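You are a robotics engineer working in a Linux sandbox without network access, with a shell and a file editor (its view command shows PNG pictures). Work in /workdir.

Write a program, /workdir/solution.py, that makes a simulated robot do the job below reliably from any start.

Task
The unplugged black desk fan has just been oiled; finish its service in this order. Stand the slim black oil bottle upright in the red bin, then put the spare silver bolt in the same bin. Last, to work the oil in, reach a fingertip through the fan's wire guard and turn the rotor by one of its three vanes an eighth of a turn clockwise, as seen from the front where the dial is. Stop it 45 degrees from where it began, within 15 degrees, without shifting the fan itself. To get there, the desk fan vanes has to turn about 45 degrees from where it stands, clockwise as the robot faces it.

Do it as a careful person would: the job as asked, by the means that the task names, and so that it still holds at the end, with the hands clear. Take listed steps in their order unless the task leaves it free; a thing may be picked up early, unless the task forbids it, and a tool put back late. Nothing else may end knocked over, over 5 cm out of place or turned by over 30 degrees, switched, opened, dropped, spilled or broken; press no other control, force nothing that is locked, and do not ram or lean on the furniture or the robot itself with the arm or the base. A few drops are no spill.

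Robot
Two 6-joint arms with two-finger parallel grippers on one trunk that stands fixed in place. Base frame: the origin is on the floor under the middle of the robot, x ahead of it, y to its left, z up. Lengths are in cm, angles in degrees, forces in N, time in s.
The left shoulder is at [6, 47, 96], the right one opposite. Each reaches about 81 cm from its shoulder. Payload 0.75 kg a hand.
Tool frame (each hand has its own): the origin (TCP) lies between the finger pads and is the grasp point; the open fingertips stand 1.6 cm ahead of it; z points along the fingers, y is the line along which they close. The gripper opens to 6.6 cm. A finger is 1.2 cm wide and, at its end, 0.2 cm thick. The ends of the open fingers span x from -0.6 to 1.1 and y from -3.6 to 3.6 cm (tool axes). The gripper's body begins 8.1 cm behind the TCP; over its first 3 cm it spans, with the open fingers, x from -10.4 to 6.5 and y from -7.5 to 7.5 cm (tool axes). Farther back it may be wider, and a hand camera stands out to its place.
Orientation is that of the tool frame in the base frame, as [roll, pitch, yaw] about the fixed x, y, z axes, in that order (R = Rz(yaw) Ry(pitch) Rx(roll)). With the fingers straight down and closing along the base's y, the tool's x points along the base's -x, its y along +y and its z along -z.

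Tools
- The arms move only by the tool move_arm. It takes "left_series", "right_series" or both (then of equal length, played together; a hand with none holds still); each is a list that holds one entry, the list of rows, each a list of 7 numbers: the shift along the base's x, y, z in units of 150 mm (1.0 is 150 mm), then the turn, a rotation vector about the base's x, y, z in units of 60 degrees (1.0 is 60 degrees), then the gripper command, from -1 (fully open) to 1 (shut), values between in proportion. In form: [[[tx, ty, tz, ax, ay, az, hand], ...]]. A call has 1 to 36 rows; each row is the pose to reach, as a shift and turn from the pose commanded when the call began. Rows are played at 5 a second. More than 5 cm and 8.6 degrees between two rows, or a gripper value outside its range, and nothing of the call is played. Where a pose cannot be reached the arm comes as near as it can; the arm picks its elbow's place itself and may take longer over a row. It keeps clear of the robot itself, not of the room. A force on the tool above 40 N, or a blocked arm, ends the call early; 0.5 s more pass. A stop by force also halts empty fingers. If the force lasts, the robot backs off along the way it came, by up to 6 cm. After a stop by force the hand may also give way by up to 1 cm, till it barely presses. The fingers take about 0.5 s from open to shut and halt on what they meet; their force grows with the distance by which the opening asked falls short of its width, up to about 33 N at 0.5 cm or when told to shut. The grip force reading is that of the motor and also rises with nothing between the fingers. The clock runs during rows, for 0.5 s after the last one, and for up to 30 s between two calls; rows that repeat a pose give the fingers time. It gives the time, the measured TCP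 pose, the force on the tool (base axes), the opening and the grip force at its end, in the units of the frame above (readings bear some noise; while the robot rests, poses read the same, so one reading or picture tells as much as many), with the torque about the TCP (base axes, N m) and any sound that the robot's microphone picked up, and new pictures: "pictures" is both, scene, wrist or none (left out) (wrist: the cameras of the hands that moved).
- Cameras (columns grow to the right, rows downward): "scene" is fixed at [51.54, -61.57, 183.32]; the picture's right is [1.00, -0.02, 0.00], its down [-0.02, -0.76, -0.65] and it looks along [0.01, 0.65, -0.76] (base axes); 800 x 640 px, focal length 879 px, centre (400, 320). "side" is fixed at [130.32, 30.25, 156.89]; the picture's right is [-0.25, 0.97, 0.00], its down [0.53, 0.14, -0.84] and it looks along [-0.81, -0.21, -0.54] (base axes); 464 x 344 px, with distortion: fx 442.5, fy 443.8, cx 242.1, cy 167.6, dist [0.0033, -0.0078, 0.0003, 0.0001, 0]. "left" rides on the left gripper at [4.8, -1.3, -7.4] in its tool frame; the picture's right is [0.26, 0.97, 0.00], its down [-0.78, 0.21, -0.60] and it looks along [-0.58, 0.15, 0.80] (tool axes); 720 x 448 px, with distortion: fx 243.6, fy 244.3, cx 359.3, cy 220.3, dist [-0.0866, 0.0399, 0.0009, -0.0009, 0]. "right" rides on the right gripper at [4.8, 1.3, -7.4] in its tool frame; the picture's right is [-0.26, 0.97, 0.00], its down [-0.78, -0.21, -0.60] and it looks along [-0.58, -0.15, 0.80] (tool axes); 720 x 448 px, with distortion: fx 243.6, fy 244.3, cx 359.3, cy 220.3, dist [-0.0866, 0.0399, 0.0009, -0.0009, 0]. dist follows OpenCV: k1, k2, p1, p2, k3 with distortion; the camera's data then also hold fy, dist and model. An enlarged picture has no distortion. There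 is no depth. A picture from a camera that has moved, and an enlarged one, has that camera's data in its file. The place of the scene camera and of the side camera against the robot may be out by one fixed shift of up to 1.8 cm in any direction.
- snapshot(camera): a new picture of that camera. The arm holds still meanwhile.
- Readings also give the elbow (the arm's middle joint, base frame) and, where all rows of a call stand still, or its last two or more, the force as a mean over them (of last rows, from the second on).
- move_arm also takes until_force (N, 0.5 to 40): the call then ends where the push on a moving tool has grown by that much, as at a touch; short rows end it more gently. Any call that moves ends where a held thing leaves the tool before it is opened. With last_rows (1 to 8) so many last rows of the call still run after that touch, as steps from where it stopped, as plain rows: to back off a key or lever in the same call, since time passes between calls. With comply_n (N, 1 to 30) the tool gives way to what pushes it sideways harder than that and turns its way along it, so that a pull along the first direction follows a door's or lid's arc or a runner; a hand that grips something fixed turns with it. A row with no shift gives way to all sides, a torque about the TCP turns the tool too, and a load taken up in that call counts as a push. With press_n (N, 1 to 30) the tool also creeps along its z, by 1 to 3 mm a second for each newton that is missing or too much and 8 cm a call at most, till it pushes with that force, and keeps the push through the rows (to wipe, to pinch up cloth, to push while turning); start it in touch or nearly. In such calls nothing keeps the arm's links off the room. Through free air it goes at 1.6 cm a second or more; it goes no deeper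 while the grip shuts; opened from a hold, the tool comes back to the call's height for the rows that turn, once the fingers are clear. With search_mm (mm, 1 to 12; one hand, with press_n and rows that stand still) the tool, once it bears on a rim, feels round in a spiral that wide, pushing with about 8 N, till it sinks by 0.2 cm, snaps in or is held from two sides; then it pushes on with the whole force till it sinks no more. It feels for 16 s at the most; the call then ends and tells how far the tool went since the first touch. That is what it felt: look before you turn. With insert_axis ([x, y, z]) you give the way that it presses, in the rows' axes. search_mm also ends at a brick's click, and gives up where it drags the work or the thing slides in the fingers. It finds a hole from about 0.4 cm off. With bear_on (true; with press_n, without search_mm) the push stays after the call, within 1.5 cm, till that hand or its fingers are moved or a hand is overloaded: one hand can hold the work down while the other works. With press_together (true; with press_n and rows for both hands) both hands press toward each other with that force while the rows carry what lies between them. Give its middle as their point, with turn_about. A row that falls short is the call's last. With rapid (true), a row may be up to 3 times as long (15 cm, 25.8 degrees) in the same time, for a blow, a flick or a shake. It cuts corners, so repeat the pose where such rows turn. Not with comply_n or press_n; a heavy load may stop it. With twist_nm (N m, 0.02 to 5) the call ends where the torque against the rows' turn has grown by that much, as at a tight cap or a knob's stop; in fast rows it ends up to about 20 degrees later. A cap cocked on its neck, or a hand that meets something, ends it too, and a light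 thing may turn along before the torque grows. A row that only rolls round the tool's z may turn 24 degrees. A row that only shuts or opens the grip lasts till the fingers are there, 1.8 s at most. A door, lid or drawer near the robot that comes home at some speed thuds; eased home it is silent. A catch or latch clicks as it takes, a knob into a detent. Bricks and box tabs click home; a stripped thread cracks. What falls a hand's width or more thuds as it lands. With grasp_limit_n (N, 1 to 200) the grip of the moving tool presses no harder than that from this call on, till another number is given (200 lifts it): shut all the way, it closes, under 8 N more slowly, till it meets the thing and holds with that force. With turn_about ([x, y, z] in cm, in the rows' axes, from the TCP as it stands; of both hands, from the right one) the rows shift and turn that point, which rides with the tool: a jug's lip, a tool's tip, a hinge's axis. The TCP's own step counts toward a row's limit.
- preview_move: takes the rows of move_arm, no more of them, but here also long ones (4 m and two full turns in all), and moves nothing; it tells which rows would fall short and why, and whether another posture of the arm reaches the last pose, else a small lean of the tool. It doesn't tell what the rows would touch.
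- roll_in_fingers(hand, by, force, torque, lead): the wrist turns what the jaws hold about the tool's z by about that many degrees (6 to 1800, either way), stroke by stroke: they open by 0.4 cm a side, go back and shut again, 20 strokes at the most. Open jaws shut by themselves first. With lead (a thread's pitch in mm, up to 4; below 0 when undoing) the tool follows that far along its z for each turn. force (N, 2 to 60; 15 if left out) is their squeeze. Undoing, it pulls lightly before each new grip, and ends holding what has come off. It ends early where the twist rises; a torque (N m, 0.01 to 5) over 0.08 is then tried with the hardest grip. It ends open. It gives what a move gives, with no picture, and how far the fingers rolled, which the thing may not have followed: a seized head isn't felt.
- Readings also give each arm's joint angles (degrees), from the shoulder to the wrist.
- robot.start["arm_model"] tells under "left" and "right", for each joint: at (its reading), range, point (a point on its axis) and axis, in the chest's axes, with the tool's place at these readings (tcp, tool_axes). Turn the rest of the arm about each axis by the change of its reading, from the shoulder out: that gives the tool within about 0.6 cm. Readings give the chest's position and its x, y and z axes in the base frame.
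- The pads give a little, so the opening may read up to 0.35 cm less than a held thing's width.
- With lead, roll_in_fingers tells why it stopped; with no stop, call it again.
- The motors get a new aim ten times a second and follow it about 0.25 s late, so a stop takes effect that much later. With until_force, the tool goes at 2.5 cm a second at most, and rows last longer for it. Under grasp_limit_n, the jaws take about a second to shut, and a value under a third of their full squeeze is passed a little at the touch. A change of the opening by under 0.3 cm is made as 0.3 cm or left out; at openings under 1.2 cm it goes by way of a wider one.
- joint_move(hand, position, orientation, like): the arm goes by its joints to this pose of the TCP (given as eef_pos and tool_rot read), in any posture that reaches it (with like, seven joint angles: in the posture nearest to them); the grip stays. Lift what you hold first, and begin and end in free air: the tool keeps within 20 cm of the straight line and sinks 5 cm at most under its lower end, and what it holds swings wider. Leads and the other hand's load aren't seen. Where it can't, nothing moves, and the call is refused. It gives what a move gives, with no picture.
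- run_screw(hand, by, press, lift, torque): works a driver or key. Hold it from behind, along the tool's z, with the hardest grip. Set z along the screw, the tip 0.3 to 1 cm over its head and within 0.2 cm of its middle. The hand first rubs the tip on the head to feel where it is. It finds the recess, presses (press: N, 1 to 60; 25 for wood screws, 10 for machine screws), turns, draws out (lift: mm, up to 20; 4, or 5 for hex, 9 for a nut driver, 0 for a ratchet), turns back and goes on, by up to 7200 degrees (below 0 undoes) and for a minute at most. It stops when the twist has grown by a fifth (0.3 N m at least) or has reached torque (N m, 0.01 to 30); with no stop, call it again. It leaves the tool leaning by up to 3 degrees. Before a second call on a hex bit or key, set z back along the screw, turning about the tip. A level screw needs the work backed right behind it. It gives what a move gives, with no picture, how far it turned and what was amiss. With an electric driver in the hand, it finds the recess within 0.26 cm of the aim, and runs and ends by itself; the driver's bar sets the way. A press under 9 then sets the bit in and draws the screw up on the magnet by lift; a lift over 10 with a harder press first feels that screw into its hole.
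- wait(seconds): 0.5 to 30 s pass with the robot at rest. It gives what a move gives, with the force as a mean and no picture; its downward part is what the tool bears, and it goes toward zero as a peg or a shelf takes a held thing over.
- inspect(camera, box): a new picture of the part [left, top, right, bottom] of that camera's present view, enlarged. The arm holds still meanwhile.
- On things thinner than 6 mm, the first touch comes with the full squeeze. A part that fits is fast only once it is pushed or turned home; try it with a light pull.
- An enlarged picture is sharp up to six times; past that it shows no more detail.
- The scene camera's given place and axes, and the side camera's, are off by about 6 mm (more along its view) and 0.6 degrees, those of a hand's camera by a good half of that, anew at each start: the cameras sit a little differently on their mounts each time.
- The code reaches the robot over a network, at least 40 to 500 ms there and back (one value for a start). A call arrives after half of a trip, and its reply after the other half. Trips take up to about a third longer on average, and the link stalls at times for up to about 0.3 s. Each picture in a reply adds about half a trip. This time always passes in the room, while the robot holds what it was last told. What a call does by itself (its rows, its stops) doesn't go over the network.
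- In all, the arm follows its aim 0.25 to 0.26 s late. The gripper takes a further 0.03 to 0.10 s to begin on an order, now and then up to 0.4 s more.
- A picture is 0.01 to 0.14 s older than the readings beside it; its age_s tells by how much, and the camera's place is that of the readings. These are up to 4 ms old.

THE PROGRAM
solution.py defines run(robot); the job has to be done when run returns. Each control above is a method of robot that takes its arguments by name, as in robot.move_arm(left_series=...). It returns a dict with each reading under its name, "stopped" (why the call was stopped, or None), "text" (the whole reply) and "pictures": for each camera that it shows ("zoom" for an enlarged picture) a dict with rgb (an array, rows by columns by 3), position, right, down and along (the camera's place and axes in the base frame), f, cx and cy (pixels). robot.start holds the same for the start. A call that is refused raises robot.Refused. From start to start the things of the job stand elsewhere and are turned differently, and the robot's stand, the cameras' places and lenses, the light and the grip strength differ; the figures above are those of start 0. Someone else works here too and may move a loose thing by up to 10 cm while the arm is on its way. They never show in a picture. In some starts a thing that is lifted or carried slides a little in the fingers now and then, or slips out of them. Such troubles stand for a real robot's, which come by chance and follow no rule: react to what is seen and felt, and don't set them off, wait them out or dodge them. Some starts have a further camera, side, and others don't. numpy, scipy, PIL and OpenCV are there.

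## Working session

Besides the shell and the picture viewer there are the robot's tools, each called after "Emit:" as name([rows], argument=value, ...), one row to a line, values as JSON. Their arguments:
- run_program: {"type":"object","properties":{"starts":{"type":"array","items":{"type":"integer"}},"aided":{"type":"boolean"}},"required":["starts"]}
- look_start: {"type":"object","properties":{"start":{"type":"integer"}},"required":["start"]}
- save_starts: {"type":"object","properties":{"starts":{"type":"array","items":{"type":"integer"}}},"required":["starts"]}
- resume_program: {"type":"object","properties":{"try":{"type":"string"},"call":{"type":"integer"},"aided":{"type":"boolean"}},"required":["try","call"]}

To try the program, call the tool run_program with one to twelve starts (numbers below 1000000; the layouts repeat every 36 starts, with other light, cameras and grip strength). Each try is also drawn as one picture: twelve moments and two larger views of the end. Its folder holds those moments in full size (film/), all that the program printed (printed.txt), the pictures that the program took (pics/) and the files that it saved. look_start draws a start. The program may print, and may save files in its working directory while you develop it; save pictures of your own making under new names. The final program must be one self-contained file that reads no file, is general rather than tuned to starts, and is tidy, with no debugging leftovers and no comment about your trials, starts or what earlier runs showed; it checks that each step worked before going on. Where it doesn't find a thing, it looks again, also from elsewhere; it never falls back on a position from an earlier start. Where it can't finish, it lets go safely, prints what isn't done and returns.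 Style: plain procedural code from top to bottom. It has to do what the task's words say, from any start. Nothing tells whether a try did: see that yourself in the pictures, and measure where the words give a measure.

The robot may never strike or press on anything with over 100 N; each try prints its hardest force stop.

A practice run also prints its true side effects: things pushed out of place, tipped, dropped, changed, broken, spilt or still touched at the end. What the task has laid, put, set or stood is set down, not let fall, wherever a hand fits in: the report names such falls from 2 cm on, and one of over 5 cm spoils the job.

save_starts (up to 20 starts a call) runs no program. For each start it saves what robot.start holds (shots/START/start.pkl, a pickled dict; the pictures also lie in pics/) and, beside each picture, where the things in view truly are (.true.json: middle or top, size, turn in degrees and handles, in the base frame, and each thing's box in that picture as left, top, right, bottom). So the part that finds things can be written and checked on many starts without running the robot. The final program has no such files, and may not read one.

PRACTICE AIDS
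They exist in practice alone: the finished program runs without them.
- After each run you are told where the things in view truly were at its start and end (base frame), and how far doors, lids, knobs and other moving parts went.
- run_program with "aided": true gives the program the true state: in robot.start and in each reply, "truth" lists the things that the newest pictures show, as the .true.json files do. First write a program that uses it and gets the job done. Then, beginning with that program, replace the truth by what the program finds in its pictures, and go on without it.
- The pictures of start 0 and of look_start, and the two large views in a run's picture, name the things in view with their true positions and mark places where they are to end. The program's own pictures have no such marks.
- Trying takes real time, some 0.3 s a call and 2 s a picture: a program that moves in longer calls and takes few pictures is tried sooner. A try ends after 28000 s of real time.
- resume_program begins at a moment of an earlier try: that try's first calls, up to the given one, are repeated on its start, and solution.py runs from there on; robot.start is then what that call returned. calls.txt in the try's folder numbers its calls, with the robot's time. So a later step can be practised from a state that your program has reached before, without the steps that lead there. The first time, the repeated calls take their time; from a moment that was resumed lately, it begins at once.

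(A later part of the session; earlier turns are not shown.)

```bash
cd /workdir && ls && cat mk.sh && diff solution.py old/solution_033.py && echo same && wc -l src/*.py solution.py && ls runs | tail -20
```

```text
__pycache__
dev
mk.sh
mont.py
old
ov.py
pics
runs
shots
solution.py
src
start0
tr.py
v
#!/bin/bash
# builds solution.py; with an argument, appends that dev file
cd /workdir; cat src/[a-z]_*.py $@ > solution.py; python3 -m py_compile solution.py && wc -l solution.py
same
   103 src/a_geom.py
   112 src/b_arm.py
   131 src/c_cam.py
    69 src/d_fan.py
   160 src/e_things.py
   236 src/f_plan.py
   132 src/g_look.py
    70 src/h_true.py
   188 src/i_carry.py
   107 src/j_rotor.py
    36 src/z_run.py
  1344 solution.py
  2688 total
033_start1013
033_start30
033_start31
033_start32
033_start33
033_start34
033_start35
033_start4321
033_start777
033_start909
034_start35
035_start35
036_start13
036_start14
036_start26
036_start32
036_start34
036_start35
036_start71
036_start8
```

```bash
cd /workdir && cat src/i_carry.py && cat src/z_run.py
```

```text
# ---------------------------------------------------------------- bottle and bolt

def holding(arm, name):
    low, high = RODS[name]["widths"]
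    return low < arm["width"] < high


def touch_down(robot, arm, pose, low):
    """Creep down toward a height over a pose. Returns the height at which the hand is held up, or None."""
    heights, stops, held_up = [arm["pose"][0][2] - pose[0][2]], 0, False
    for aim in np.linspace(heights[0], low, int(abs(heights[0] - low) / 0.4) + 2)[1:]:
        stops += not play(robot, arm, [inverse(arm, *raised(pose, aim))], learn=0)
        heights.append(arm["pose"][0][2] - pose[0][2])
        held_up = stops > 1 or (heights[-1] > aim + 1 and heights[-3:][0] - heights[-1] < 0.25)
        if held_up:
            break
    play(robot, arm, [arm["q"]], learn=0, ease=True)
    return heights[-1] if held_up else None


def pinch_low(robot, arm, pose):
    """Narrow the fingers at a pose on the table. A leaning hand sinks meanwhile, to keep its lower fingertip down."""
    width = arm["width"]
    for opening, final in ((2.2, 2.2), (1.5, 0.8)):
        sink = 0.45 + abs(pose[1][2, 1]) * (width - final) / 2
        play(robot, arm, [inverse(arm, *raised(pose, -sink))], opening=opening, hold=1, learn=0)


def let_go(robot, arm, name):
    """Open a little and draw back."""
    play(robot, arm, [arm["q"]], opening=max(arm["opening"], RODS[name]["opening"][0]), hold=3, learn=0)
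    pose = arm["pose"]
    move(robot, arm, backed(name, pose, 4), step=0.7, learn=0)
    move(robot, arm, backed(name, pose, 12), step=1.5)


def held_pose(arm, hold):
    p, R = arm["pose"]
    side = unit(np.cross(Y, hold[1]))
    return p + R @ hold[0], R @ np.column_stack([side, np.cross(hold[1], side), hold[1]])


def hold_of(arm, pose):
    """The hold on a thing at a pose, once the fingers have centred it."""
    p, R = arm["pose"]
    return R.T @ (pose[0] - p) * [1, 0, 1], unit(R.T @ pose[1][:, 2] * [1, 0, 1])


def route(plan):
    return plan["name"], plan["arm"]["hand"], plan["partner"] and plan["partner"]["hand"]


def choose_plan(arms, world, name, tried):
    """The best way to the bin: straight there, or by way of a spot on the table if both legs are then easier."""
    def burden(plan):
        return plan["cost"] + tried.count(route(plan))

    hinders = hindrance(arms, world, name)
    plans = [plan_carry(arm, world, name, hinders=hinders) for arm in arms.values()]
    for arm, partner, limit in (("right", "left", RODS[name]["easy"]), ("left", "left", 5), ("left", "right", 6)):
        if min(map(burden, plans)) > limit:
            relay = plan_carry(arms[arm], world, name, arms[partner])
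            onward = plan_carry(arms[partner], {**world, name: relay["rest"]}, name, hinders=hinders)
            plans.append({**relay, "cost": max(relay["cost"], onward["cost"]) + 0.3})
    return min((plan for plan in plans if plan["cost"] < BLOCKED), key=burden, default=None)


def still_there(robot, arm, world, name):
    """Find a thing more exactly with the hand's camera. False if it does not show where it was."""
    pose, score = refit(look(robot, arm), world, name, near(2.5, 20), 1500, shaded=True)
    if score < RODS[name]["near"] or norm(pose[0] - world[name][0]) > 2:
        return False
    world[name] = on_table(name, pose)
    return True


def pick_up(robot, plan, world, name, confirmed):
    """Close in on a thing look by look, grip it and lift it. Returns the load, or None.
    A thing whose place two surveys have 'confirmed' is taken even if the hand's own camera misses it."""
    arm, rod = plan["arm"], RODS[name]

    def grip_pose():
        return taking(arm, name, world[name][0], world[name][1][:, 2], *plan["grip"])[0]

    far, close = rod["looks"]
    arrived = travel(robot, arm, world, inverse(arm, *backed(name, grip_pose(), far)))
    if not (arrived and (still_there(robot, arm, world, name) or confirmed)):
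        return None
    ready = (move(robot, arm, backed(name, grip_pose(), close), step=1.2, opening=rod["opening"][1])
             and (still_there(robot, arm, world, name) or confirmed)
             and move(robot, arm, backed(name, grip_pose(), 2), step=0.7))
    if ready and name == "bolt":
        height = touch_down(robot, arm, grip_pose(), -2) or 0
        ready = height < 0.7 + abs(arm["pose"][1][2, 1]) * arm["width"] / 2
        if ready:
            pinch_low(robot, arm, raised(grip_pose(), height))
    elif ready:
        ready = move(robot, arm, grip_pose(), step=0.5)
    if ready:
        load = dict(name=name, hold=hold_of(arm, world[name]))
        play(robot, arm, [arm["q"]], opening=0, hold=3, learn=0)
        if holding(arm, name):
            move(robot, arm, raised(arm["pose"], 3), step=0.7, learn=0)
        if holding(arm, name):
            return load
    let_go(robot, arm, name)
    return None


def watch(robot, arms, shifts, arm):
    """What the other hand's camera and the fixed ones see of a hand at work."""
    return [look(robot, other) for other in arms.values() if other is not arm] + fixed_views(robot, shifts)


def bin_moved(views, shifts, world):
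    """Whether the bin now stands elsewhere; if so, its new pose is noted."""
    pose = find(views, {}, "bin", world["bin"])
    if pose is None:
        return False
    swing = wrap(turn_vector(pose[1] @ world["bin"][1].T)[2], 180)
    if norm(pose[0] - world["bin"][0]) < 1.2 and abs(swing) < 7:
        return False
    world.update(locate(views, world, shifts))
    return True


def still_held(robot, arm, load):
    """Whether the load is still in the fingers. A bottle that has slid down to its cap is noted as hanging that low."""
    name, axis = load["name"], load["hold"][1]
    if not holding(arm, name):
        take_reading(arm, robot.wait(seconds=1))
    if name == "bottle" and 0.5 < arm["width"] < RODS[name]["widths"][0]:
        load["hold"] = RODS[name]["grip"] - 5.6 * axis, axis
    return arm["width"] > 0.5


def put_down(robot, arms, shifts, plan, world, load):
    """Carry the load to its spot and set it down. If the bin will not take it, it goes on the table."""
    arm, name = plan["arm"], load["name"]
    for partner in [plan["partner"]] * 4 + [arm] * 2:
        world.pop(name, None)
        plan = plan_carry(arm, world, name, partner, load["hold"], hindrance(arms, world, name))
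        if plan["cost"] > BLOCKED and partner is not arm:
            continue
        spot = plan["spot"]
        over = raised(spot, 4 if partner else RODS[name]["above"] - plan["gap"])
        there = travel(robot, arm, world, inverse(arm, *over), load)
        if not still_held(robot, arm, load):
            return
        if not there or partner is None and bin_moved(watch(robot, arms, shifts, arm), shifts, world):
            continue
        height = touch_down(robot, arm, spot, -3 if name == "bottle" or partner else -1)
        if height is None or height < min(2.5, LONGEST_FALL - plan["fall"]) or partner:
            break
        move(robot, arm, over, step=0.8, learn=0)
    else:
        touch_down(robot, arm, arm["pose"], -15)
    world[name] = held_pose(arm, load["hold"])
    let_go(robot, arm, name)


def is_put_away(world, name):
    return in_bin(world, name) and (name == "bolt" or world[name][1][2, 2] > 0.9)


def fill_bin(robot, arms, shifts, world):
    """Bring first the bottle, then the bolt into the bin, and see after each carry how the things stand."""
    tried, last_seen = [], np.zeros(3)
    while True:
        survey(robot, arms, shifts, world)
        name = "bolt" if is_put_away(world, "bottle") else "bottle"
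        if is_put_away(world, name):
            return
        for needed, words in (("bin", "red bin"), ("foot", "fan"), (name, name)):
            if needed not in world:
                raise Trouble("no camera shows the " + words)
        if len(tried) == 16:
            raise Trouble("the %s is still not in the bin after many tries" % name)
        plan = choose_plan(arms, world, name, tried)
        if plan is None:
            raise Trouble("neither arm has room to bring the %s to the bin" % name)
        tried.append(route(plan))
        confirmed, last_seen = norm(world[name][0] - last_seen) < 1, world[name][0]
        load = pick_up(robot, plan, world, name, confirmed)
        if load is not None:
            put_down(robot, arms, shifts, plan, world, load)


# ---------------------------------------------------------------- the job

def get_ready(robot, arms, shifts, world):
    """Find the hand cameras' places and the fan, and calibrate the arms on it."""
    pictures = robot.start["pictures"]
    for hand, arm in arms.items():
        find_mount(arm, pictures[hand])
    world.update(locate([{**pictures[camera], "name": camera} for camera in shifts], world, shifts))
    for _ in range(3):
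        if "foot" in world and calibrate_arms(robot, arms, world):
            return
        survey(robot, arms, shifts, world)
    raise Trouble("the fan's guard cannot be made out")


def give_up(robot, arms, world, reason):
    """Say what is left to do, and set down whatever a hand still holds."""
    steps = ["the %s into the bin" % name for name in RODS if not is_put_away(world, name)] + ["the rotor's turn"]
    print("Not done: %s; %s." % (", ".join(steps), reason))
    for arm in arms.values():
        if arm["opening"] == 0 and arm["width"] > 0.5:
            touch_down(robot, arm, arm["pose"], -15)
            let_go(robot, arm, "bottle" if holding(arm, "bottle") else "bolt")


def run(robot):
    arms = {hand: make_arm(robot.start, hand) for hand in ("left", "right")}
    shifts = {camera: np.zeros(3) for camera in ("scene", "side") if camera in robot.start["pictures"]}
    world = {}
    try:
        get_ready(robot, arms, shifts, world)
        fill_bin(robot, arms, shifts, world)
        turned = turn_rotor(robot, arms, shifts, world)
        print("Done: bottle and bolt are in the bin, and the rotor has turned by %.0f degrees." % turned)
    except (Trouble, robot.Refused) as trouble:
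        give_up(robot, arms, world, trouble)
```

```bash
cd /workdir && cat src/a_geom.py src/b_arm.py src/c_cam.py
```

```text
"""Finish the service of the desk fan: bottle into the bin, bolt into the bin, rotor turned by 45 degrees.

Lengths are in cm and angles in degrees. A pose is a pair (position, rotation matrix).
"""
import cv2
import numpy as np
from scipy.interpolate import RegularGridInterpolator
from scipy.optimize import least_squares
from scipy.spatial.transform import Rotation

X, Y, Z = np.eye(3)
OPEN = 6.6


class Trouble(Exception):
    """A step cannot be finished."""


# ---------------------------------------------------------------- geometry

def norm(v):
    return np.linalg.norm(v, axis=-1)


def unit(v):
    v = np.asarray(v, float)
    return v / norm(v)[..., None]


def sind(a):
    return np.sin(np.radians(a))


def cosd(a):
    return np.cos(np.radians(a))


def angle(y, x):
    return np.degrees(np.arctan2(y, x))


def wrap(a, period=360):
    return (a + period / 2) % period - period / 2


def turn(vector):
    """Rotation matrices of rotation vectors."""
    vector = np.asarray(vector, float)
    return Rotation.from_rotvec(vector.reshape(-1, 3), degrees=True).as_matrix().reshape(*vector.shape, 3)


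def about(axis, a):
    return turn(np.multiply.outer(a, axis))


def turn_vector(R):
    return Rotation.from_matrix(R).as_rotvec(degrees=True)


def heading(a):
    return np.stack([cosd(a), sind(a), 0 * np.asarray(a)], -1)


def segment(a, b, count):
    """Points along a straight edge, and its direction at each."""
    a, b = np.array(a, float), np.array(b, float)
    return a + (np.arange(count)[:, None] + 0.5) / count * (b - a), np.tile(unit(b - a), (count, 1))


def joined(parts):
    return [np.concatenate(column) for column in zip(*parts)]


def placed(points, p, R):
    """Points of a thing's own frame at one or many poses."""
    return points @ np.swapaxes(R, -1, -2) + p[..., None, :]


def raised(pose, up):
    return pose[0] + np.multiply.outer(up, Z), pose[1]


def search(cost, middle, span, count, rounds=40, keep=100, promise=None):
    """Sets of parameters within 'span' of 'middle', the cheapest first, and their costs (differential evolution).
    With a quick measure of 'promise', it begins from the best of ten times as many guesses."""
    random = np.random.default_rng(0)
    low, high = np.subtract(middle, span), np.add(middle, span)
    x = random.uniform(low, high, (10 * count if promise else count, len(low)))
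    if promise:
        x = x[np.argsort(-np.concatenate([promise(x[k:k + 10000]) for k in range(0, len(x), 10000)]))[:count]]
    x[0] = middle
    costs = np.concatenate([cost(x[k:k + 1000]) for k in range(0, count, 1000)])
    for _ in range(rounds):
        order = np.argsort(costs)[:keep]
        x, costs = x[order], costs[order]
        leader, a, b = (x[random.integers(top, size=len(x))] for top in (15, len(x), len(x)))
        trial = np.clip(x + random.uniform(0.3, 0.9, (len(x), 1)) * (leader - x + a - b), low, high)
        trial_costs = cost(trial)
        better = trial_costs < costs
        x[better], costs[better] = trial[better], trial_costs[better]
    return x[np.argsort(costs)], np.sort(costs)


# ---------------------------------------------------------------- arms

def make_arm(start, hand):
    """An arm's dimensions and its state. 'offset' and 'shift' make the readings of its joints and of its place true;
    'lag' is how far each joint rests from its aim after rising and after falling."""
    model = start["arm_model"][hand]
    point = np.array(model["point"])
    upper = point[3] - point[1]
    sign = np.sign(model["axis"][0][2])
    signs = np.array([sign, 1, 1, sign, 1, sign])
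    arm = dict(hand=hand, shoulder=point[1] + start["chest position"], upper=norm(upper),
               fore=norm(point[5] - point[3]), tool=norm(model["tcp"] - point[5]),
               crank=angle(np.hypot(*upper[:2]) * np.sign(upper[0]), upper[2]) - model["at"][1],
               limits=np.sort(np.delete(model["range"], 2, 0) * signs[:, None]).T,
               offset=np.zeros(6), shift=np.zeros(3),
               lag=np.array([[-0.16, 0, 0.2, -0.2, 0.05, -0.22], [0.16, 2.3, 1.25, 0.2, 0.55, 0.22]]),
               way=np.zeros(6), opening=start[hand + "_width"])
    take_reading(arm, start)
    arm["aim"] = arm["q"]
    return arm


def take_reading(arm, reply):
    keys = "_eef_pos", "_tool_rot", "_joint angles", "_width"
    p, rotation, joints, arm["width"] = (reply[arm["hand"] + key] for key in keys)
    R = Rotation.from_euler("xyz", rotation, degrees=True).as_matrix()
    arm["q"] = inverse(arm, p + arm["shift"], R, 1 if joints[5] > 0 else -1) + arm["offset"]
    arm["pose"] = linkage(arm, arm["q"])[2:]


def linkage(arm, q):
    """Elbow, wrist, tool point and tool rotation at joint angles q."""
    waist = about(Z, q[..., 0])
    fore = waist @ about(Y, q[..., 1] + q[..., 2])
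    elbow = arm["shoulder"] + arm["upper"] * (waist @ about(Y, q[..., 1] + arm["crank"]))[..., 2]
    wrist = elbow + arm["fore"] * fore[..., 2]
    R = fore @ about(Z, q[..., 3]) @ about(Y, q[..., 4]) @ about(Z, q[..., 5])
    return elbow, wrist, wrist + arm["tool"] * R[..., 2], R


def inverse(arm, p, R, branch=1):
    """Joint angles for tool poses, elbow up. Beyond reach the elbow comes out bent the wrong way."""
    d = p - arm["tool"] * R[..., 2] - arm["shoulder"]
    a, b = arm["upper"], arm["fore"]
    short = ((a + b) ** 2 - norm(d) ** 2) / (2 * a * b)
    bend = np.sign(short) * np.degrees(np.arccos(np.maximum(1 - np.abs(short), -1)))
    waist = angle(d[..., 1], d[..., 0])
    lean = angle(norm(d[..., :2]), d[..., 2]) - angle(b * sind(bend), a + b * cosd(bend))
    W = np.swapaxes(about(Z, waist) @ about(Y, lean + bend), -1, -2) @ R
    return np.stack([waist, lean - arm["crank"], bend + arm["crank"],
                     angle(branch * W[..., 1, 2], branch * W[..., 0, 2]),
                     branch * np.degrees(np.arccos(np.clip(W[..., 2, 2], -1, 1))),
                     angle(branch * W[..., 2, 1], -branch * W[..., 2, 0])], -1)


def joint_margin(arm, q):
    """Degrees left to the joint limits, to a straight elbow and to a straight wrist."""
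    q = q - arm["offset"]
    to_limit = np.minimum(q - arm["limits"][0], arm["limits"][1] - q).min(-1) - 4
    return np.minimum(to_limit, np.minimum(q[..., 2] - arm["crank"] - 26, q[..., 4] - 10))


def grip_command(arm):
    return float(np.clip(1 - 2 * arm["opening"] / OPEN, -1, 1))


def play(robot, arm, path, opening=None, hold=0, learn=0.7, ease=False):
    """Run through a list of joint angles, aiming past each joint's dead band so that the tool gets there."""
    hand, before = arm["hand"], arm["q"]
    arm["opening"] = arm["opening"] if opening is None else opening
    aims, way, last = [arm["aim"]], np.zeros(6), arm["q"]
    lag = arm["lag"].mean(0) if ease else arm["q"] - arm["aim"]
    for q in path:
        moves = np.abs(q - last) > 0.04
        way = np.where(moves, np.sign(q - last), way)
        lag = np.where(way > 0, arm["lag"][0], np.where(way < 0, arm["lag"][1], lag))
        last = np.where(moves, q, last)
        _, _, p, R = linkage(arm, np.array([aims[-1], last - lag]))
        count = int(max(norm(p[1] - p[0]) / 4, norm(turn_vector(R[1] @ R[0].T)) / 7.5)) + 1
        aims += list(np.linspace(aims[-1], last - lag, count + 1)[1:])
    aims += [aims[-1]] * hold
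    for first in range(0, len(aims) - 1, 36):
        _, _, p, R = linkage(arm, np.array(aims[first:first + 37]) - arm["offset"])
        grip = np.full(len(p) - 1, grip_command(arm))
        rows = np.column_stack([(p[1:] - p[0]) / 15, turn_vector(R[1:] @ R[0].T) / 60, grip])
        reply = robot.move_arm(**{hand + "_series": [rows.tolist()]})
        take_reading(arm, reply)
        if reply["stopped"] or "out of reach" in reply["text"]:
            arm["aim"], arm["way"] = arm["q"] - arm["lag"].mean(0), np.zeros(6)
            return False
    arm["aim"] = aims[-1]
    miss = np.clip(arm["q"] - last, -1.5, 1.5) * np.abs(way)
    reversed_nearby = (way * arm["way"] < 0) & (np.abs(arm["q"] - before).max() < 6)
    arm["lag"] += learn * miss * [(way > 0) | ~reversed_nearby, (way < 0) | ~reversed_nearby]
    arm["lag"][1] = np.maximum(arm["lag"][1], arm["lag"][0] + 0.1)
    arm["way"] = np.where(way != 0, way, arm["way"])
    return True


def straight(arm, start, goal, step):
    """Joint angles along the straight way between two tool poses."""
    shift, swing = goal[0] - start[0], turn_vector(goal[1] @ start[1].T)
    count = int(max(norm(shift) / step, norm(swing) / (2.5 * step))) + 1
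    share = np.arange(1, count + 1)[:, None] / count
    return inverse(arm, start[0] + share * shift, turn(share * swing) @ start[1])


def move(robot, arm, goal, step=2.0, **options):
    """Go straight to a tool pose. Friction alone can cause a stop by force, so the move is taken up once more."""
    return any(play(robot, arm, straight(arm, arm["pose"], goal, step), **options) for _ in range(2))


# ---------------------------------------------------------------- cameras and edge fitting

AXES = ("right", "down", "along")
BINS = 12


def project(picture, points):
    d = np.asarray(points, float) - picture["position"]
    depth = np.maximum(d @ picture["along"], 0.3)
    x, y = d @ picture["right"] / depth, d @ picture["down"] / depth
    k1, k2, p1, p2, _ = picture.get("dist", np.zeros(5))
    r = np.minimum(x * x + y * y, 4)
    radial = 1 + k1 * r + k2 * r * r
    x, y = x * radial + 2 * p1 * x * y + p2 * (r + 2 * x * x), y * radial + p1 * (r + 2 * y * y) + 2 * p2 * x * y
    return np.stack([picture["f"] * x + picture["cx"], picture.get("fy", picture["f"]) * y + picture["cy"]], -1)


def carried(camera, p, R):
    """The camera after its frame has been turned by R and shifted by p."""
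    return {**camera, "position": R @ camera["position"] + p, **{k: R @ camera[k] for k in AXES}}


def edge_maps(rgb, mask):
    """Edge strength, freed of contrast, in one map for each direction."""
    image = cv2.GaussianBlur(np.sqrt(rgb.astype(np.float32) + 4), (0, 0), 0.7)
    gx, gy = cv2.Sobel(image, -1, 1, 0) / 8, cv2.Sobel(image, -1, 0, 1) / 8
    xx, yy, xy = (gx * gx).mean(2), (gy * gy).mean(2), (gx * gy).mean(2)
    energy = xx + yy + 1e-9
    strength = mask * energy / (cv2.GaussianBlur(energy, (0, 0), 2.5) + 4 * np.percentile(energy, 20) + 0.002)
    return [(strength * (0.5 + 0.5 * ((xx - yy) * cosd(a) + 2 * xy * sind(a)) / energy) ** 6).astype(np.float32)
            for a in np.arange(BINS) * 360 / BINS]


def edge_field(maps, blur):
    around = (2 * int(3 * blur + 4) + 1,) * 2
    field = np.array([cv2.GaussianBlur(m, (0, 0), blur) - 0.6 * cv2.blur(m, around) for m in maps])
    field[:, [0, -1]] = 0
    return field * np.float32(np.hypot(blur, 1))


def edge_response(field, pixels, normals):
    height = field.shape[1]
    layer = np.round(angle(normals[..., 1], normals[..., 0]) * BINS / 180) % BINS
    u, v = pixels[..., 0] - 0.5, np.clip(pixels[..., 1] - 0.5, 0, height - 1) + layer * height
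    return cv2.remap(field.reshape(BINS * height, -1), u.astype(np.float32), v.astype(np.float32), cv2.INTER_LINEAR)


def edge_pixels(picture, points, tangents):
    pixels = project(picture, points)
    along = unit(project(picture, points + 0.01 * tangents) - pixels + 1e-12)
    return pixels, along[..., ::-1] * [-1, 1]


def fit_edges(picture, model, spread, blurs, starts=100, mask=1):
    """Parameters, near zero by 'spread', that lay model(parameters) = (points, tangents, weights) on the edges."""
    spread, size = np.array(spread, float), len(spread)
    trials = np.random.default_rng(0).normal(size=(starts, size))
    trials[0] = best = np.zeros(size)
    maps = edge_maps(picture["rgb"], mask)
    for blur in blurs:
        field = edge_field(maps, blur)
        points, tangents, weights = model(best * spread)
        pixels, normals = edge_pixels(picture, points, tangents)
        slope = np.stack([100 * (project(picture, model((best + 0.01 * e) * spread)[0]) - pixels)
                          for e in np.eye(size)], -1)
        across = np.einsum("pk,pkn->pn", normals, slope)
        products = (across[:, :, None] * across[:, None]).reshape(len(points), -1)
        prior = weights.sum() / 300
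        for _ in range(10):
            places = pixels + ((trials - best) @ slope.reshape(-1, size).T).reshape(len(trials), -1, 2)
            here, ahead, behind = [weights * edge_response(field, places + k * normals, normals)
                                   for k in (0, 0.5, -0.5)]
            curvature = ((np.maximum(here, 0) + 0.03 * weights) @ products).reshape(-1, size, size) / (blur * blur + 1)
            pull = (ahead - behind) @ across - prior * trials
            trials = trials + np.linalg.solve(curvature + prior * np.eye(size), pull[..., None])[..., 0]
        scores = here.sum(1) - 0.5 * prior * (trials ** 2).sum(1)
        trials = trials[np.argsort(-scores)[:max(3, len(trials) // 3)]]
        best = trials[0]
    return best * spread, scores.max() / weights.sum()


# ---------------------------------------------------------------- hand cameras

FINGER_EDGES = [((0.86, 0, 1.62), (-0.11, 0, 1.6), 12), ((0.86, 0.18, 1.62), (1.72, 2.08, -2.7), 30),
                ((-0.11, -0.02, 1.6), (-2.4, 0.62, -4.68), 30), ((0.24, 0.17, -0.13), (-1.69, 0.7, -5.52), 15),
                ((-1.69, 0.7, -5.52), (0.29, 0.73, -5.51), 10), ((0.24, 0.17, -0.13), (0.82, 0.49, -3.2), 10)]
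FINGER_HULLS = [[(1, -0.2, 1.8), (-0.3, -0.2, 1.8), (1, 0.3, 1.8), (-2.8, 0.4, -5.5), (2.1, 2.7, -3.7),
                 (2.1, 0.5, -3.7), (-2, 3, -5.5)],
                [(2.1, 2.7, -3.7), (2.1, 0.5, -3.7), (3.3, 0.6, -4.6), (3.3, 3, -4.6), (3.3, 0.6, -6), (2.5, 3, -6),
                 (-2.8, 0.4, -5.5), (-2, 3, -6)]]


def find_mount(arm, picture):
    """Find the hand camera's true place on the tool from the fingers in its picture."""
    p, R = arm["pose"]
    camera = carried(picture, -R.T @ p, R.T)
    points, tangents = joined([segment(*edge) for edge in FINGER_EDGES])
    points = points + Y * arm["width"] / 2
    points, tangents = [np.r_[v, v * [1, -1, 1]] for v in (points, tangents)]
    eye = camera["position"]

    def model(x):
        return (points - eye) @ turn(x[:3]).T + eye + x[3:], tangents, np.ones(len(points))

    x, _ = fit_edges(camera, model, [0.35, 0.35, 0.35, 0.4, 0.3, 0.45], (8, 4, 2, 1))
    back = turn(-x[:3])
    arm["mount"] = {"position": eye - back @ x[3:], **{k: back @ camera[k] for k in AXES}}


def tool_view(arm, picture):
    """A hand camera's picture with its true place on the tool, and a mask of what the fingers leave free."""
    view = {**picture, **arm["mount"], "free": np.ones(picture["rgb"].shape[:2], np.uint8)}
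    for hull in FINGER_HULLS:
        for side in (-1, 1):
            outline = project(view, (hull + Y * arm["width"] / 2) * [1, side, 1])
            cv2.fillConvexPoly(view["free"], cv2.convexHull(outline.astype(np.int32)), 0)
    return view


def take_picture(robot, arm):
    """Let the arm settle and take a picture with its camera, in the tool frame."""
    reply = robot.move_arm(**{arm["hand"] + "_series": [[[0] * 6 + [grip_command(arm)]]]}, pictures="wrist")
    take_reading(arm, reply)
    return tool_view(arm, reply["pictures"][arm["hand"]])


def look(robot, arm):
    view = take_picture(robot, arm)
    return carried(view, *arm["pose"])
```

```bash
cd /workdir && cat src/e_things.py src/f_plan.py
```

```text
# ---------------------------------------------------------------- finding the things
# Bottle and bolt have their frames in their middles, with z toward cap and head.
# The frames of the bin and of the fan's foot lie on the table.

TABLE, TABLE_FRONT = 85.0, 48.5
BIN = np.array([5.7, 7.95, 5.9])
BIN_MOUTH = BIN * [(1, -1, 1), (1, 1, 1), (-1, 1, 1), (-1, -1, 1), (1, -1, 0.53), (-1, -1, 0.53)]
BIN_HULL = np.r_[BIN_MOUTH, BIN_MOUTH * (1, 1, 0)]
BOTTLE_HULL = np.concatenate([r * heading(np.arange(0, 360, 45)) + h * Z for h, r in ((-6.7, 2), (3.5, 2), (6.7, 1.1))])
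LYING = about(Y, 90)


def turned_outline(profile, spacing):
    """Edges of a round thing that is seen from its x side: points, and the normals of the two faces at each."""
    parts = []
    for (h0, r0), (h1, r1) in zip(profile, profile[1:]):
        for a in (-90, 90):
            points, _ = segment(r0 * heading(a) + h0 * Z, r1 * heading(a) + h1 * Z, int((h1 - h0) / spacing + 0.5))
            parts.append((points, *(0 * points + heading(a + k) for k in (-45, 45))))
    for (h, r), end in ((profile[0], -Z), (profile[-1], Z)):
        ring = heading(np.arange(0, 360, 360 / (2 * np.ceil(4 * r / spacing + 1))))
        parts.append((r * ring + h * Z, ring, 0 * ring + end))
    return joined(parts)


def bin_outline():
    """The same for the bin, whose last wall is lower."""
    corners = np.array([(1, -1, 0), (1, 1, 0), (-1, 1, 0), (-1, -1, 0)]) * BIN
    faces, parts = np.array([X, Y, -X, -Y]), []
    for k, height in enumerate((BIN[2], BIN[2], BIN[2], 3.15)):
        a, b = corners[k - 4], corners[k - 3]
        edges = (a, b, -Z), (a + height * Z, b + height * Z, Z), (a, a + BIN[2] * Z, faces[k - 1])
        for first, second, other in edges:
            points, _ = segment(first, second, int(norm(second - first) / 1.4))
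            parts.append((points, 0 * points + faces[k], 0 * points + other))
    return joined(parts)


def bolt_outline():
    """The same for the parts of the bolt that shine: the ridge of the shank and the top of the head. Here x is up."""
    edges = [((0.3, 0.36, -2.8), (0.3, 0.36, 2.1), 7, Y), ((0.3, 0, -2.9), (0.3, 0.2, -2.9), 2, -Z),
             ((0.85, 0.5, 2.35), (0.85, 0.5, 2.8), 2, Y), ((0.85, 0, 2.9), (0.85, 0.4, 2.9), 2, Z)]
    parts = []
    for first, second, count, normal in edges:
        points, _ = segment(first, second, count)
        for mirror in (1, 1 - 2 * Y):
            parts.append((points * mirror, *(0 * points + normal * mirror + k * X for k in (-99, 99))))
    return joined(parts)


# For each thing: its outline, the colour inside, the colour that must not be outside, and how far off to probe.
SHAPES = {
    "bottle": (turned_outline([(-6.5, 1.75), (2.5, 1.75), (3.5, 1.55), (4.8, 0.93), (6.5, 0.93)], 0.7),
               "black", "black", (0.12, 0.35, 0.9)),
    "bolt": (bolt_outline(), "silver", "foreign", (0.15, 0.36)),
    "bolt in shade": (bolt_outline(), "silver", "silver", (0.15, 0.36)),
    "bolt in bin": (bolt_outline(), "light", "light", (0.15, 0.36)),
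    "bin": (bin_outline(), "red", "red", (0.2, 0.6, 1.6)),
    "foot": (turned_outline([(0, 10.2), (0.8, 10.2)], 2.5), "black", "black", (0.2, 0.7, 2.0))}


def sample(image, pixels):
    """Values of an image at pixels; not a number outside it."""
    flat = (pixels.reshape(len(pixels), -1, 2) - 0.5).astype(np.float32)
    values = cv2.remap(image, flat, None, cv2.INTER_LINEAR, borderValue=[np.nan] * 4)
    return values.reshape(*pixels.shape[:-1], *image.shape[2:])


def colour_maps(view):
    """How black, red and silver each pixel is, judged against the colour of the table."""
    if "colours" not in view:
        image = cv2.GaussianBlur(view["rgb"].astype(np.float32), (0, 0), 0.7)
        image[view.get("free", 1) == 0] = np.nan
        grid = np.mgrid[TABLE_FRONT:75:0.5, -45:35:0.5, TABLE:TABLE + 1].reshape(3, 1, -1).transpose(1, 2, 0)
        top = sample(image, project(view, grid))[0]
        top = top[top[:, 0] < 1.3 * top[:, 1]]
        bright = top[np.argsort(top[:, 1])][len(top) * 6 // 10:len(top) * 9 // 10]
        r, g, b = np.moveaxis(image / (np.median(bright, 0) if len(bright) else 150), -1, 0).astype(np.float32)
        red = np.clip(((r - g) / (r + g + 0.1) - 0.08) / 0.35, 0, 1)
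        black = np.clip((1 - np.sqrt(np.maximum(r, g))) / 0.6, 0, 1) * (1 - 0.7 * red * red)
        silver = np.clip(((r + b) / 2 - g - np.abs(r - b) / 6) / 0.1, 0, 1)
        silver *= np.clip(3 * g - 1, 0, 1) * np.clip(2 - 2.5 * red, 0, 1)
        view["colours"] = dict(red=red, black=black, silver=silver, light=np.clip(2 * g - 0.6, 0, 1),
                               foreign=np.maximum(np.maximum(silver, red), 2 * black - 0.8))
    return view["colours"]


def outline_score(view, name, p, R):
    """For many poses, by how much the thing's colour is stronger inside its outline than outside, less a threshold."""
    (points, first, second), *colours, depths = SHAPES[name]
    if name != "bin":
        side = unit(np.cross(R[..., 2], Z if "bolt" in name else view["position"] - p) + 1e-9)
        R = np.stack([np.cross(side, R[..., 2]), side, R[..., 2]], -1)
    eye = np.einsum("nk,nkj->nj", view["position"] - p, R)
    rim = (eye @ first.T - (points * first).sum(1)) * (eye @ second.T - (points * second).sum(1)) < 0
    share = rim / rim.sum(1, keepdims=True).clip(1)
    steps = np.multiply.outer(depths, unit(first + second))
    inside, outside = (sample(colour_maps(view)[colour], project(view, placed(probes.reshape(-1, 3), p, R)))
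                       for colour, probes in zip(colours, (points - steps, points + steps)))
    contrast = (inside - outside).reshape(len(p), len(depths), -1)
    seen = (np.isfinite(contrast).mean(1) * share).sum(1)
    return (np.nan_to_num(contrast - 0.2).mean(1) * share).sum(1) - np.maximum(0.4 - seen, 0)


def fit_thing(view, name, pose, span, count):
    """The best pose within 'span' (x and y, z, turn about z, tilt) of a guess, and its score."""
    def poses(x):
        return pose[0] + x[:, :3], turn(x[:, [4, 5, 5]] * [1, 1, 0]) @ about(Z, x[:, 3]) @ pose[1]

    def cost(x):
        return (x / span) ** 2 @ [0.005, 0.005, 0.015, 0.005, 0.015, 0.015] - outline_score(view, name, *poses(x))

    def shine(x):
        core = project(view, placed(np.outer([-2, 0, 2], Z), *poses(x)) + 0.3 * Z)
        return np.nan_to_num(sample(colour_maps(view)[SHAPES[name][1]], core)).sum(1)

    span = np.r_[np.broadcast_to(span[0], 2), span[1:], span[-1]]
    x, costs = search(cost, np.zeros(6), span, count, promise=shine if "bolt" in name else None)
    return tuple(v[0] for v in poses(x[:1])), -costs[0]


def covered(view, points):
    """The pixels inside the outline round some points."""
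    hull = np.zeros(view["rgb"].shape[:2], np.uint8)
    return cv2.fillConvexPoly(hull, cv2.convexHull(project(view, points).astype(np.int32)), 1) > 0


def unhidden(view, world, name):
    """A view less what the bottle and the bin's walls may hide of a thing."""
    hidden = False
    if name != "bottle" and "bottle" in world:
        hidden = covered(view, placed(BOTTLE_HULL, *world["bottle"]))
    if name in RODS and "bin" in world:
        mouth, whole = (covered(view, placed(corners, *world["bin"])) for corners in (BIN_MOUTH, BIN_HULL))
        hidden = hidden | (~mouth & (whole | (name == "bolt")) if in_bin(world, name) else whole & (name == "bolt"))
    return {**view, "colours": {k: np.where(hidden, np.float32("nan"), v) for k, v in colour_maps(view).items()}}


def levelled(name, pose):
    """The pose as it would be at rest on a level table, and how high its origin then lies."""
    R = pose[1]
    if name in RODS and R[2, 2] < 0.7:
        return (pose[0], about(Z, angle(R[1, 2], R[0, 2])) @ LYING), RODS[name]["radius"]
    return (pose[0], about(Z, angle(R[1, 0], R[0, 0]))), STANDING if name == "bottle" else 0


def in_bin(world, name):
    if name not in world or "bin" not in world:
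        return False
    return (np.abs((world[name][0] - world["bin"][0]) @ world["bin"][1]) < BIN)[:2].all()


def refit(view, world, name, span, count=800, shaded=False):
    """Fit a thing again near where it is thought to be, which may be in the hand's shade."""
    shape = name
    if name == "bolt" and (shaded or in_bin(world, name)):
        shape = "bolt in bin" if in_bin(world, name) else "bolt in shade"
    return fit_thing(unhidden(view, world, name), shape, levelled(name, world[name])[0], span, count)


# ---------------------------------------------------------------- planning
# 'world' holds the pose of each thing that has been found. A 'hold' is a thing's middle and axis in the tool frame,
# and a 'load' is the name of a held thing with its hold.

RODS = {"bottle": dict(radius=1.75, half=5.2, grip=(0.3, 0, 0.2), along=(0.2, 0.5), opening=(5.2, 6.6), slope=50,
                       widths=(2.7, 3.9), slide=2, rise=0, looks=(14, 6), near=0.04, easy=1.0, above=9.5, gap=0),
        "bolt": dict(radius=0.85, half=2.2, grip=(0.32, 0, 0.85), along=(-0.3, 0.9), opening=(2.4, 3.4), slope=24,
                     widths=(0.5, 2.1), slide=0, rise=3, looks=(10, 4.5), near=0.15, easy=1.6, above=8.5, gap=3.6)}
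AIMS = [(30, 50), (0, 50), (0, 180)]  # Middles and spans of the tool's two leans and of its spin.
LONGEST_FALL = 4.5
STANDING = 6.5
BLOCKED = 10
FOOT_TO_RIM = np.array([-3.6, 0, 26.5])
CART = np.array([48, 30, 97.5])  # Beyond this corner, to the left and below, may stand the cart at the table's end.
OTHER_HAND = {"left": (35, -20, 121), "right": (36, 20, 124)}  # Where it rests while this one works.

# Balls (x, y, z, radius) that fill a finger, counted from its pad, and the rest of the hand.
FINGER_BALLS = np.array([(0.3, 0.2, 1.1, 0.5), (-0.35, 0.65, -0.5, 0.55), (0.7, 0.65, -0.5, 0.55),
                         (-0.8, 1.2, -2.5, 0.9), (0.8, 1.2, -2.5, 0.9), (-1.3, 1.8, -5, 1.3), (0.3, 1.8, -5, 1.3),
                         (2, 1.8, -5, 1.3), (0, 2, -7.5, 2.2), (0, 1.9, -10, 2.5)])
HAND_BALLS = np.array([(0, 0, -11, 4), (0, 0, -15, 3.6), (0, 0, -20, 3.6), (-5, 0, -12, 2), (-8.6, 0, -11.3, 3),
                       (5, 0, -8.3, 1.9)])


def hand_balls(opening):
    finger = FINGER_BALLS + [0, opening / 2, 0, 0]
    return np.r_[finger, finger * [1, -1, 1, 1], HAND_BALLS]


def box_distance(a, b):
    return np.hypot(np.maximum(a, 0), np.maximum(b, 0)) + np.minimum(np.maximum(a, b), 0)


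def distance(name, pose, points):
    """How far points are from a thing; the foot stands for the whole fan."""
    x, y, z = np.moveaxis((points - pose[0]) @ pose[1], -1, 0)
    if name == "bin":
        wall = box_distance(np.abs(x) - BIN[0] + 0.15, np.abs(y) - BIN[1] + 0.15)
        return box_distance(np.abs(wall) - 0.15, z - BIN[2])
    if name == "foot":
        guard = box_distance(np.abs(x - FOOT_TO_RIM[0]) - 1.5, np.hypot(y, z - FOOT_TO_RIM[2]) - 10.5) - 3
        columns = [box_distance(np.hypot(x - at, y) - r, z - height)
                   for at, r, height in ((0, 10.3, 1.5), (-6.3, 3.5, 5.7), (6, 7, 34))]
        return np.min([guard] + columns, 0)
    return np.sqrt(x * x + y * y + np.maximum(np.abs(z) - RODS[name]["half"], 0) ** 2) - RODS[name]["radius"]


def tight(room):
    """Falls from 1 toward 0 as room grows, and is BLOCKED or more where next to none is left."""
    return np.where(room > 0.2, np.exp(-np.abs(room)), BLOCKED + 20 * (0.2 - room))


def strain(arm, world, q, opening, load=None, landing=False, care=1):
    """How near the arm, and its load, come to limits and things; more 'care' asks for more room."""
    elbow, wrist, p, R = linkage(arm, q)
    balls = hand_balls(opening)
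    forearm = wrist[..., None, :] + np.c_[[0.2, 0.4, 0.65]] * (elbow - wrist)[..., None, :]
    centres = [placed(balls[:, :3], p, R), forearm]
    radii, may_land = np.r_[balls[:, 3], 3.6, 3.6, 3], np.r_[balls[:, 2] > -1, 0, 0, 0]
    if load:
        rod, (middle, axis) = RODS[load["name"]], load["hold"]
        core = middle[..., None, :] + np.c_[np.linspace(-1, 1, 5)] * rod["half"] * axis[..., None, :]
        centres.append(placed(core, p, R))
        radii, may_land = np.r_[radii, [rod["radius"]] * 5], np.r_[may_land, [1] * 5]
    centres = np.concatenate(centres, -2)
    total = tight(joint_margin(arm, q) / 9)
    total += tight((centres[..., 2] - radii - TABLE + 4 * landing * may_land).min(-1) / 0.8 / care)
    total += tight((norm(centres - OTHER_HAND[arm["hand"]]) - 11 - radii).min(-1) / 0.7 / care)
    total += tight((norm(np.maximum((CART - centres) * [1, 1, -1], 0)) - radii).min(-1) / 0.7 / care)
    for name, weight, scale in (("foot", 1, 1.3), ("bin", 1, 0.8), ("bottle", 2, 1), ("bolt", 1, 0.7)):
        if name in world:
            total += weight * tight((distance(name, world[name], centres) - radii).min(-1) / scale / care)
    return total


def without(world, name):
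    return {key: value for key, value in world.items() if key != name}


def apply(R, v):
    return (R @ v[..., None])[..., 0]


def aimed(arm, point, out, side, spin):
    """A tool rotation: leaning from straight down, away from the shoulder and sideways, then spun about the fingers."""
    to_point = point - arm["shoulder"]
    lean = turn(np.stack([side, -out, 0 * out], -1))
    return about(Z, angle(to_point[..., 1], to_point[..., 0])) @ lean @ about(Y, 180) @ about(Z, spin)


def taking(arm, name, middle, axis, along, *aim):
    """The tool pose that closes the fingers squarely on a thing, 'along' from its middle, and the hold that gives."""
    R = aimed(arm, middle, *aim)
    closing = unit(np.cross(R[..., 2], axis) + 1e-9)
    closing = closing * np.where((closing * R[..., 1]).sum(-1, keepdims=True) < 0, -1, 1)
    R = np.stack([np.cross(closing, R[..., 2]), closing, R[..., 2]], -1)
    held_axis = apply(np.swapaxes(R, -1, -2), axis)
    hold = RODS[name]["grip"] - along[..., None] * held_axis, held_axis
    return (middle - apply(R, hold[0]), R), hold


def leaving(arm, world, name, hold, in_bin, u, v, gap, *aim):
    """The tool pose that leaves a thing at (u, v) in the bin or on the table; its middle, axis and fall to rest."""
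    p, frame = (world["bin"][0] + 0.3 * Z, world["bin"][1]) if in_bin else (TABLE * Z, np.eye(3))
    point, up = p + np.stack([u, v, 0 * u], -1) @ frame.T, frame[:, 2]
    R = aimed(arm, point, *aim)
    axis = apply(R, hold[1])
    if name == "bottle":
        R = turn(unit(np.cross(axis, up) + 1e-9) * np.degrees(np.arccos((axis @ up).clip(-1, 1)))[..., None]) @ R
        axis, rest, fall = 0 * axis + up, STANDING, 0 * gap
    else:
        rest, fall = RODS[name]["radius"], gap + 2.3 * np.abs(axis @ up)
    middle = point + (rest + fall)[..., None] * up
    return (middle - apply(R, hold[0]), R), middle, axis, fall


def backed(name, pose, far):
    """A tool pose on the way to or from a thing: along the fingers for the bottle, steeply for the bolt."""
    return pose[0] + np.expand_dims(far, -1) * unit(RODS[name]["rise"] * Z - pose[1][..., 2]), pose[1]


def station_cost(arm, world, name, pose, hold, takes, gap=0):
    """How tight it is to take a thing or leave it at a tool pose, and to come and go with it and without."""
    R, rod = pose[1], RODS[name]
    empty = inverse(arm, *backed(name, pose, np.c_[[0, 2.5, 5, 8, 12]]))
    laden = inverse(arm, *raised(pose, np.c_[[0, 0.27, 0.6, 1]] * (rod["above"] - gap)))
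    cost = np.r_[strain(arm, world, empty, rod["opening"][takes], landing=True),
                 strain(arm, world, laden, rod["widths"][1], dict(name=name, hold=hold), landing=True)].max(0)
    if takes:
        slope = np.degrees(np.arccos(-R[..., 2, 2].clip(-1, 1)))
        cost += 2.5 * R[..., 2, 1] ** 2 + 0.1 * (slope / rod["slope"]) ** 3
        cost += tight((0.95 - np.abs(hold[1][:, 2])) / 0.03) + BLOCKED * (hold[1][:, 2] > 0.3) * (name == "bottle")
    return cost


def swing_cost(arm, name, hold, first, last):
    """How far the joints have to go between two postures, and how far the bottle would tip on that way."""
    R = linkage(arm, first + np.reshape([0.25, 0.5, 0.75], (3, 1, 1)) * (last - first))[3]
    tipping = 1 - apply(R, hold[1])[..., 2].mean(0)
    return 0.2 * (np.abs(last - first).max(-1) / 180) ** 2 + 3 * tipping * (name == "bottle")


def leaving_cost(arm, world, name, pose, hold, gap, fall):
    falling = 0.1 * gap + 0.25 * fall ** 2 + tight(4 * (LONGEST_FALL - fall))
    return station_cost(arm, world, name, pose, hold, False, gap) + falling


def spots_in_bin(name):
    """Middles and spans of u, v and the gap."""
    return [(0, 4.2), (0, 6.4), (RODS[name]["gap"] / 2,) * 2]


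def hindrance(arms, world, name):
    """A function of the bottle's spot in the bin: by how much it makes it harder to leave the bolt there afterwards."""
    if name != "bottle":
        return None
    arm, hold, others = arms["left"], (np.array(RODS["bolt"]["grip"]), X), without(without(world, name), "bolt")

    def cost(x):
        pose, _, _, fall = leaving(arm, world, "bolt", hold, True, *x.T)
        return leaving_cost(arm, others, "bolt", pose, hold, x[:, 2], fall)

    x, costs = search(cost, *np.array(spots_in_bin("bolt") + AIMS).T, 20000, 6, 300)
    balls = hand_balls(RODS["bolt"]["opening"][0])
    centres = placed(balls[:, :3], *leaving(arm, world, "bolt", hold, True, *x.T)[0])
    grid = [np.linspace(-span, span, 17) for _, span in spots_in_bin(name)[:2]]
    spots = placed(np.stack(np.meshgrid(*grid, STANDING, indexing="ij"), -1), *world["bin"])
    room = (distance(name, (spots[..., None, :], np.eye(3)), centres) - balls[:, 3]).min(-1)
    extra = (costs + 2 * tight(room / 1.2)).min(-1)
    return RegularGridInterpolator(grid, np.minimum(extra - extra.min(), 3))


def plan_carry(arm, world, name, partner=None, hold=None, hinders=None):
    """Choose a hold, unless one is given, and a spot: in the bin, or on the table for the partner arm to take over."""
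    others, rod = without(world, name), RODS[name]
    spots = [(TABLE_FRONT + 8, 5), (0, 15), (0, 0)] if partner else spots_in_bin(name)
    middle, span = np.array([rod["along"]] + AIMS + spots + AIMS + [rod["along"]] + AIMS).T

    def carry(x):
        taken, held = arm["pose"], hold
        if hold is None:
            taken, held = taking(arm, name, world[name][0], world[name][1][:, 2], *x.T[:4])
        return taken, held, *leaving(arm, world, name, held, partner is None, *x.T[4:10])

    def cost(x):
        taken, held, pose, place, axis, fall = carry(x)
        total = leaving_cost(arm, others, name, pose, held, x[:, 6], fall)
        total += swing_cost(arm, name, held, inverse(arm, *taken), inverse(arm, *pose))
        if hold is None:
            total += station_cost(arm, others, name, taken, held, True) + 0.02 * (x[:, 0] - rod["along"][0]) ** 2
            total += 0.05 * rod["slide"] * x[:, 0]
        if partner:
            if name == "bolt":
                place, axis = place - fall[:, None] * Z, unit(axis * [1, 1, 0] + 1e-9)
            total += station_cost(partner, others, name, *taking(partner, name, place, axis, *x.T[10:]), True)
            total += 0.5 * tight((place[:, 0] - TABLE_FRONT - 2.5) / 1.5) + 0.15 * fall ** 2
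        elif hinders:
            total += hinders(x[:, 4:6])
        return total

    (x, *_), costs = search(cost, middle, span, 4000, 100, 250)
    _, _, pose, place, axis, fall = carry(x)
    R = np.eye(3) if name == "bottle" else about(Z, angle(axis[1], axis[0])) @ LYING
    return dict(name=name, arm=arm, partner=partner, cost=costs[0], grip=x[:4], spot=pose, gap=x[6], fall=fall,
                rest=on_table(name, (place, R)))


def roomy(arm, world, q, load):
    """The cost of a place in free air. An empty hand is to stay high. A load is to stay low and over the table,
    with room to slide in the fingers, and the bottle upright."""
    opening = max(arm["width"], arm["opening"])
    p, R = linkage(arm, q)[2:]
    if load is None:
        return strain(arm, world, q, opening, care=2.5) + 0.1 * np.maximum(TABLE + 17 - p[..., 2], 0)
    name, (middle, axis) = load["name"], load["hold"]
    cost = strain(arm, world, q, opening, dict(name=name, hold=(middle - RODS[name]["slide"] * axis, axis)), care=2.5)
    middle, axis = p + R @ middle, R @ axis
    cost += 0.2 * np.maximum(TABLE_FRONT + 4 - middle[..., 0], 0) + 0.05 * (middle[..., 2] - TABLE)
    return cost + 2 * (1 - axis[..., 2]) * (name == "bottle")


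def plan_way(arm, world, goal, load):
    """Joint angles along a way to the goal that bows out, early and late, so as to ease its tightest places."""
    share = np.linspace(0, 1, 49)[1:, None, None]

    def path(bows):
        bow = (1 - share) ** 2 * bows[:, :6] + share ** 2 * bows[:, 6:]
        return arm["q"] + share * (goal - arm["q"]) + 8 * share * (1 - share) * bow

    def cost(bows):
        return (roomy(arm, world, path(bows), load) ** 6).mean(0) ** (1 / 6) + 5e-5 * (bows ** 2).sum(1)

    span = np.minimum(np.abs(goal - arm["q"]).max(), [25, 30, 30, 40, 40, 40] * 2)
    return path(search(cost, np.zeros(12), span, 400, 40)[0][:1])[1::2, 0]
```

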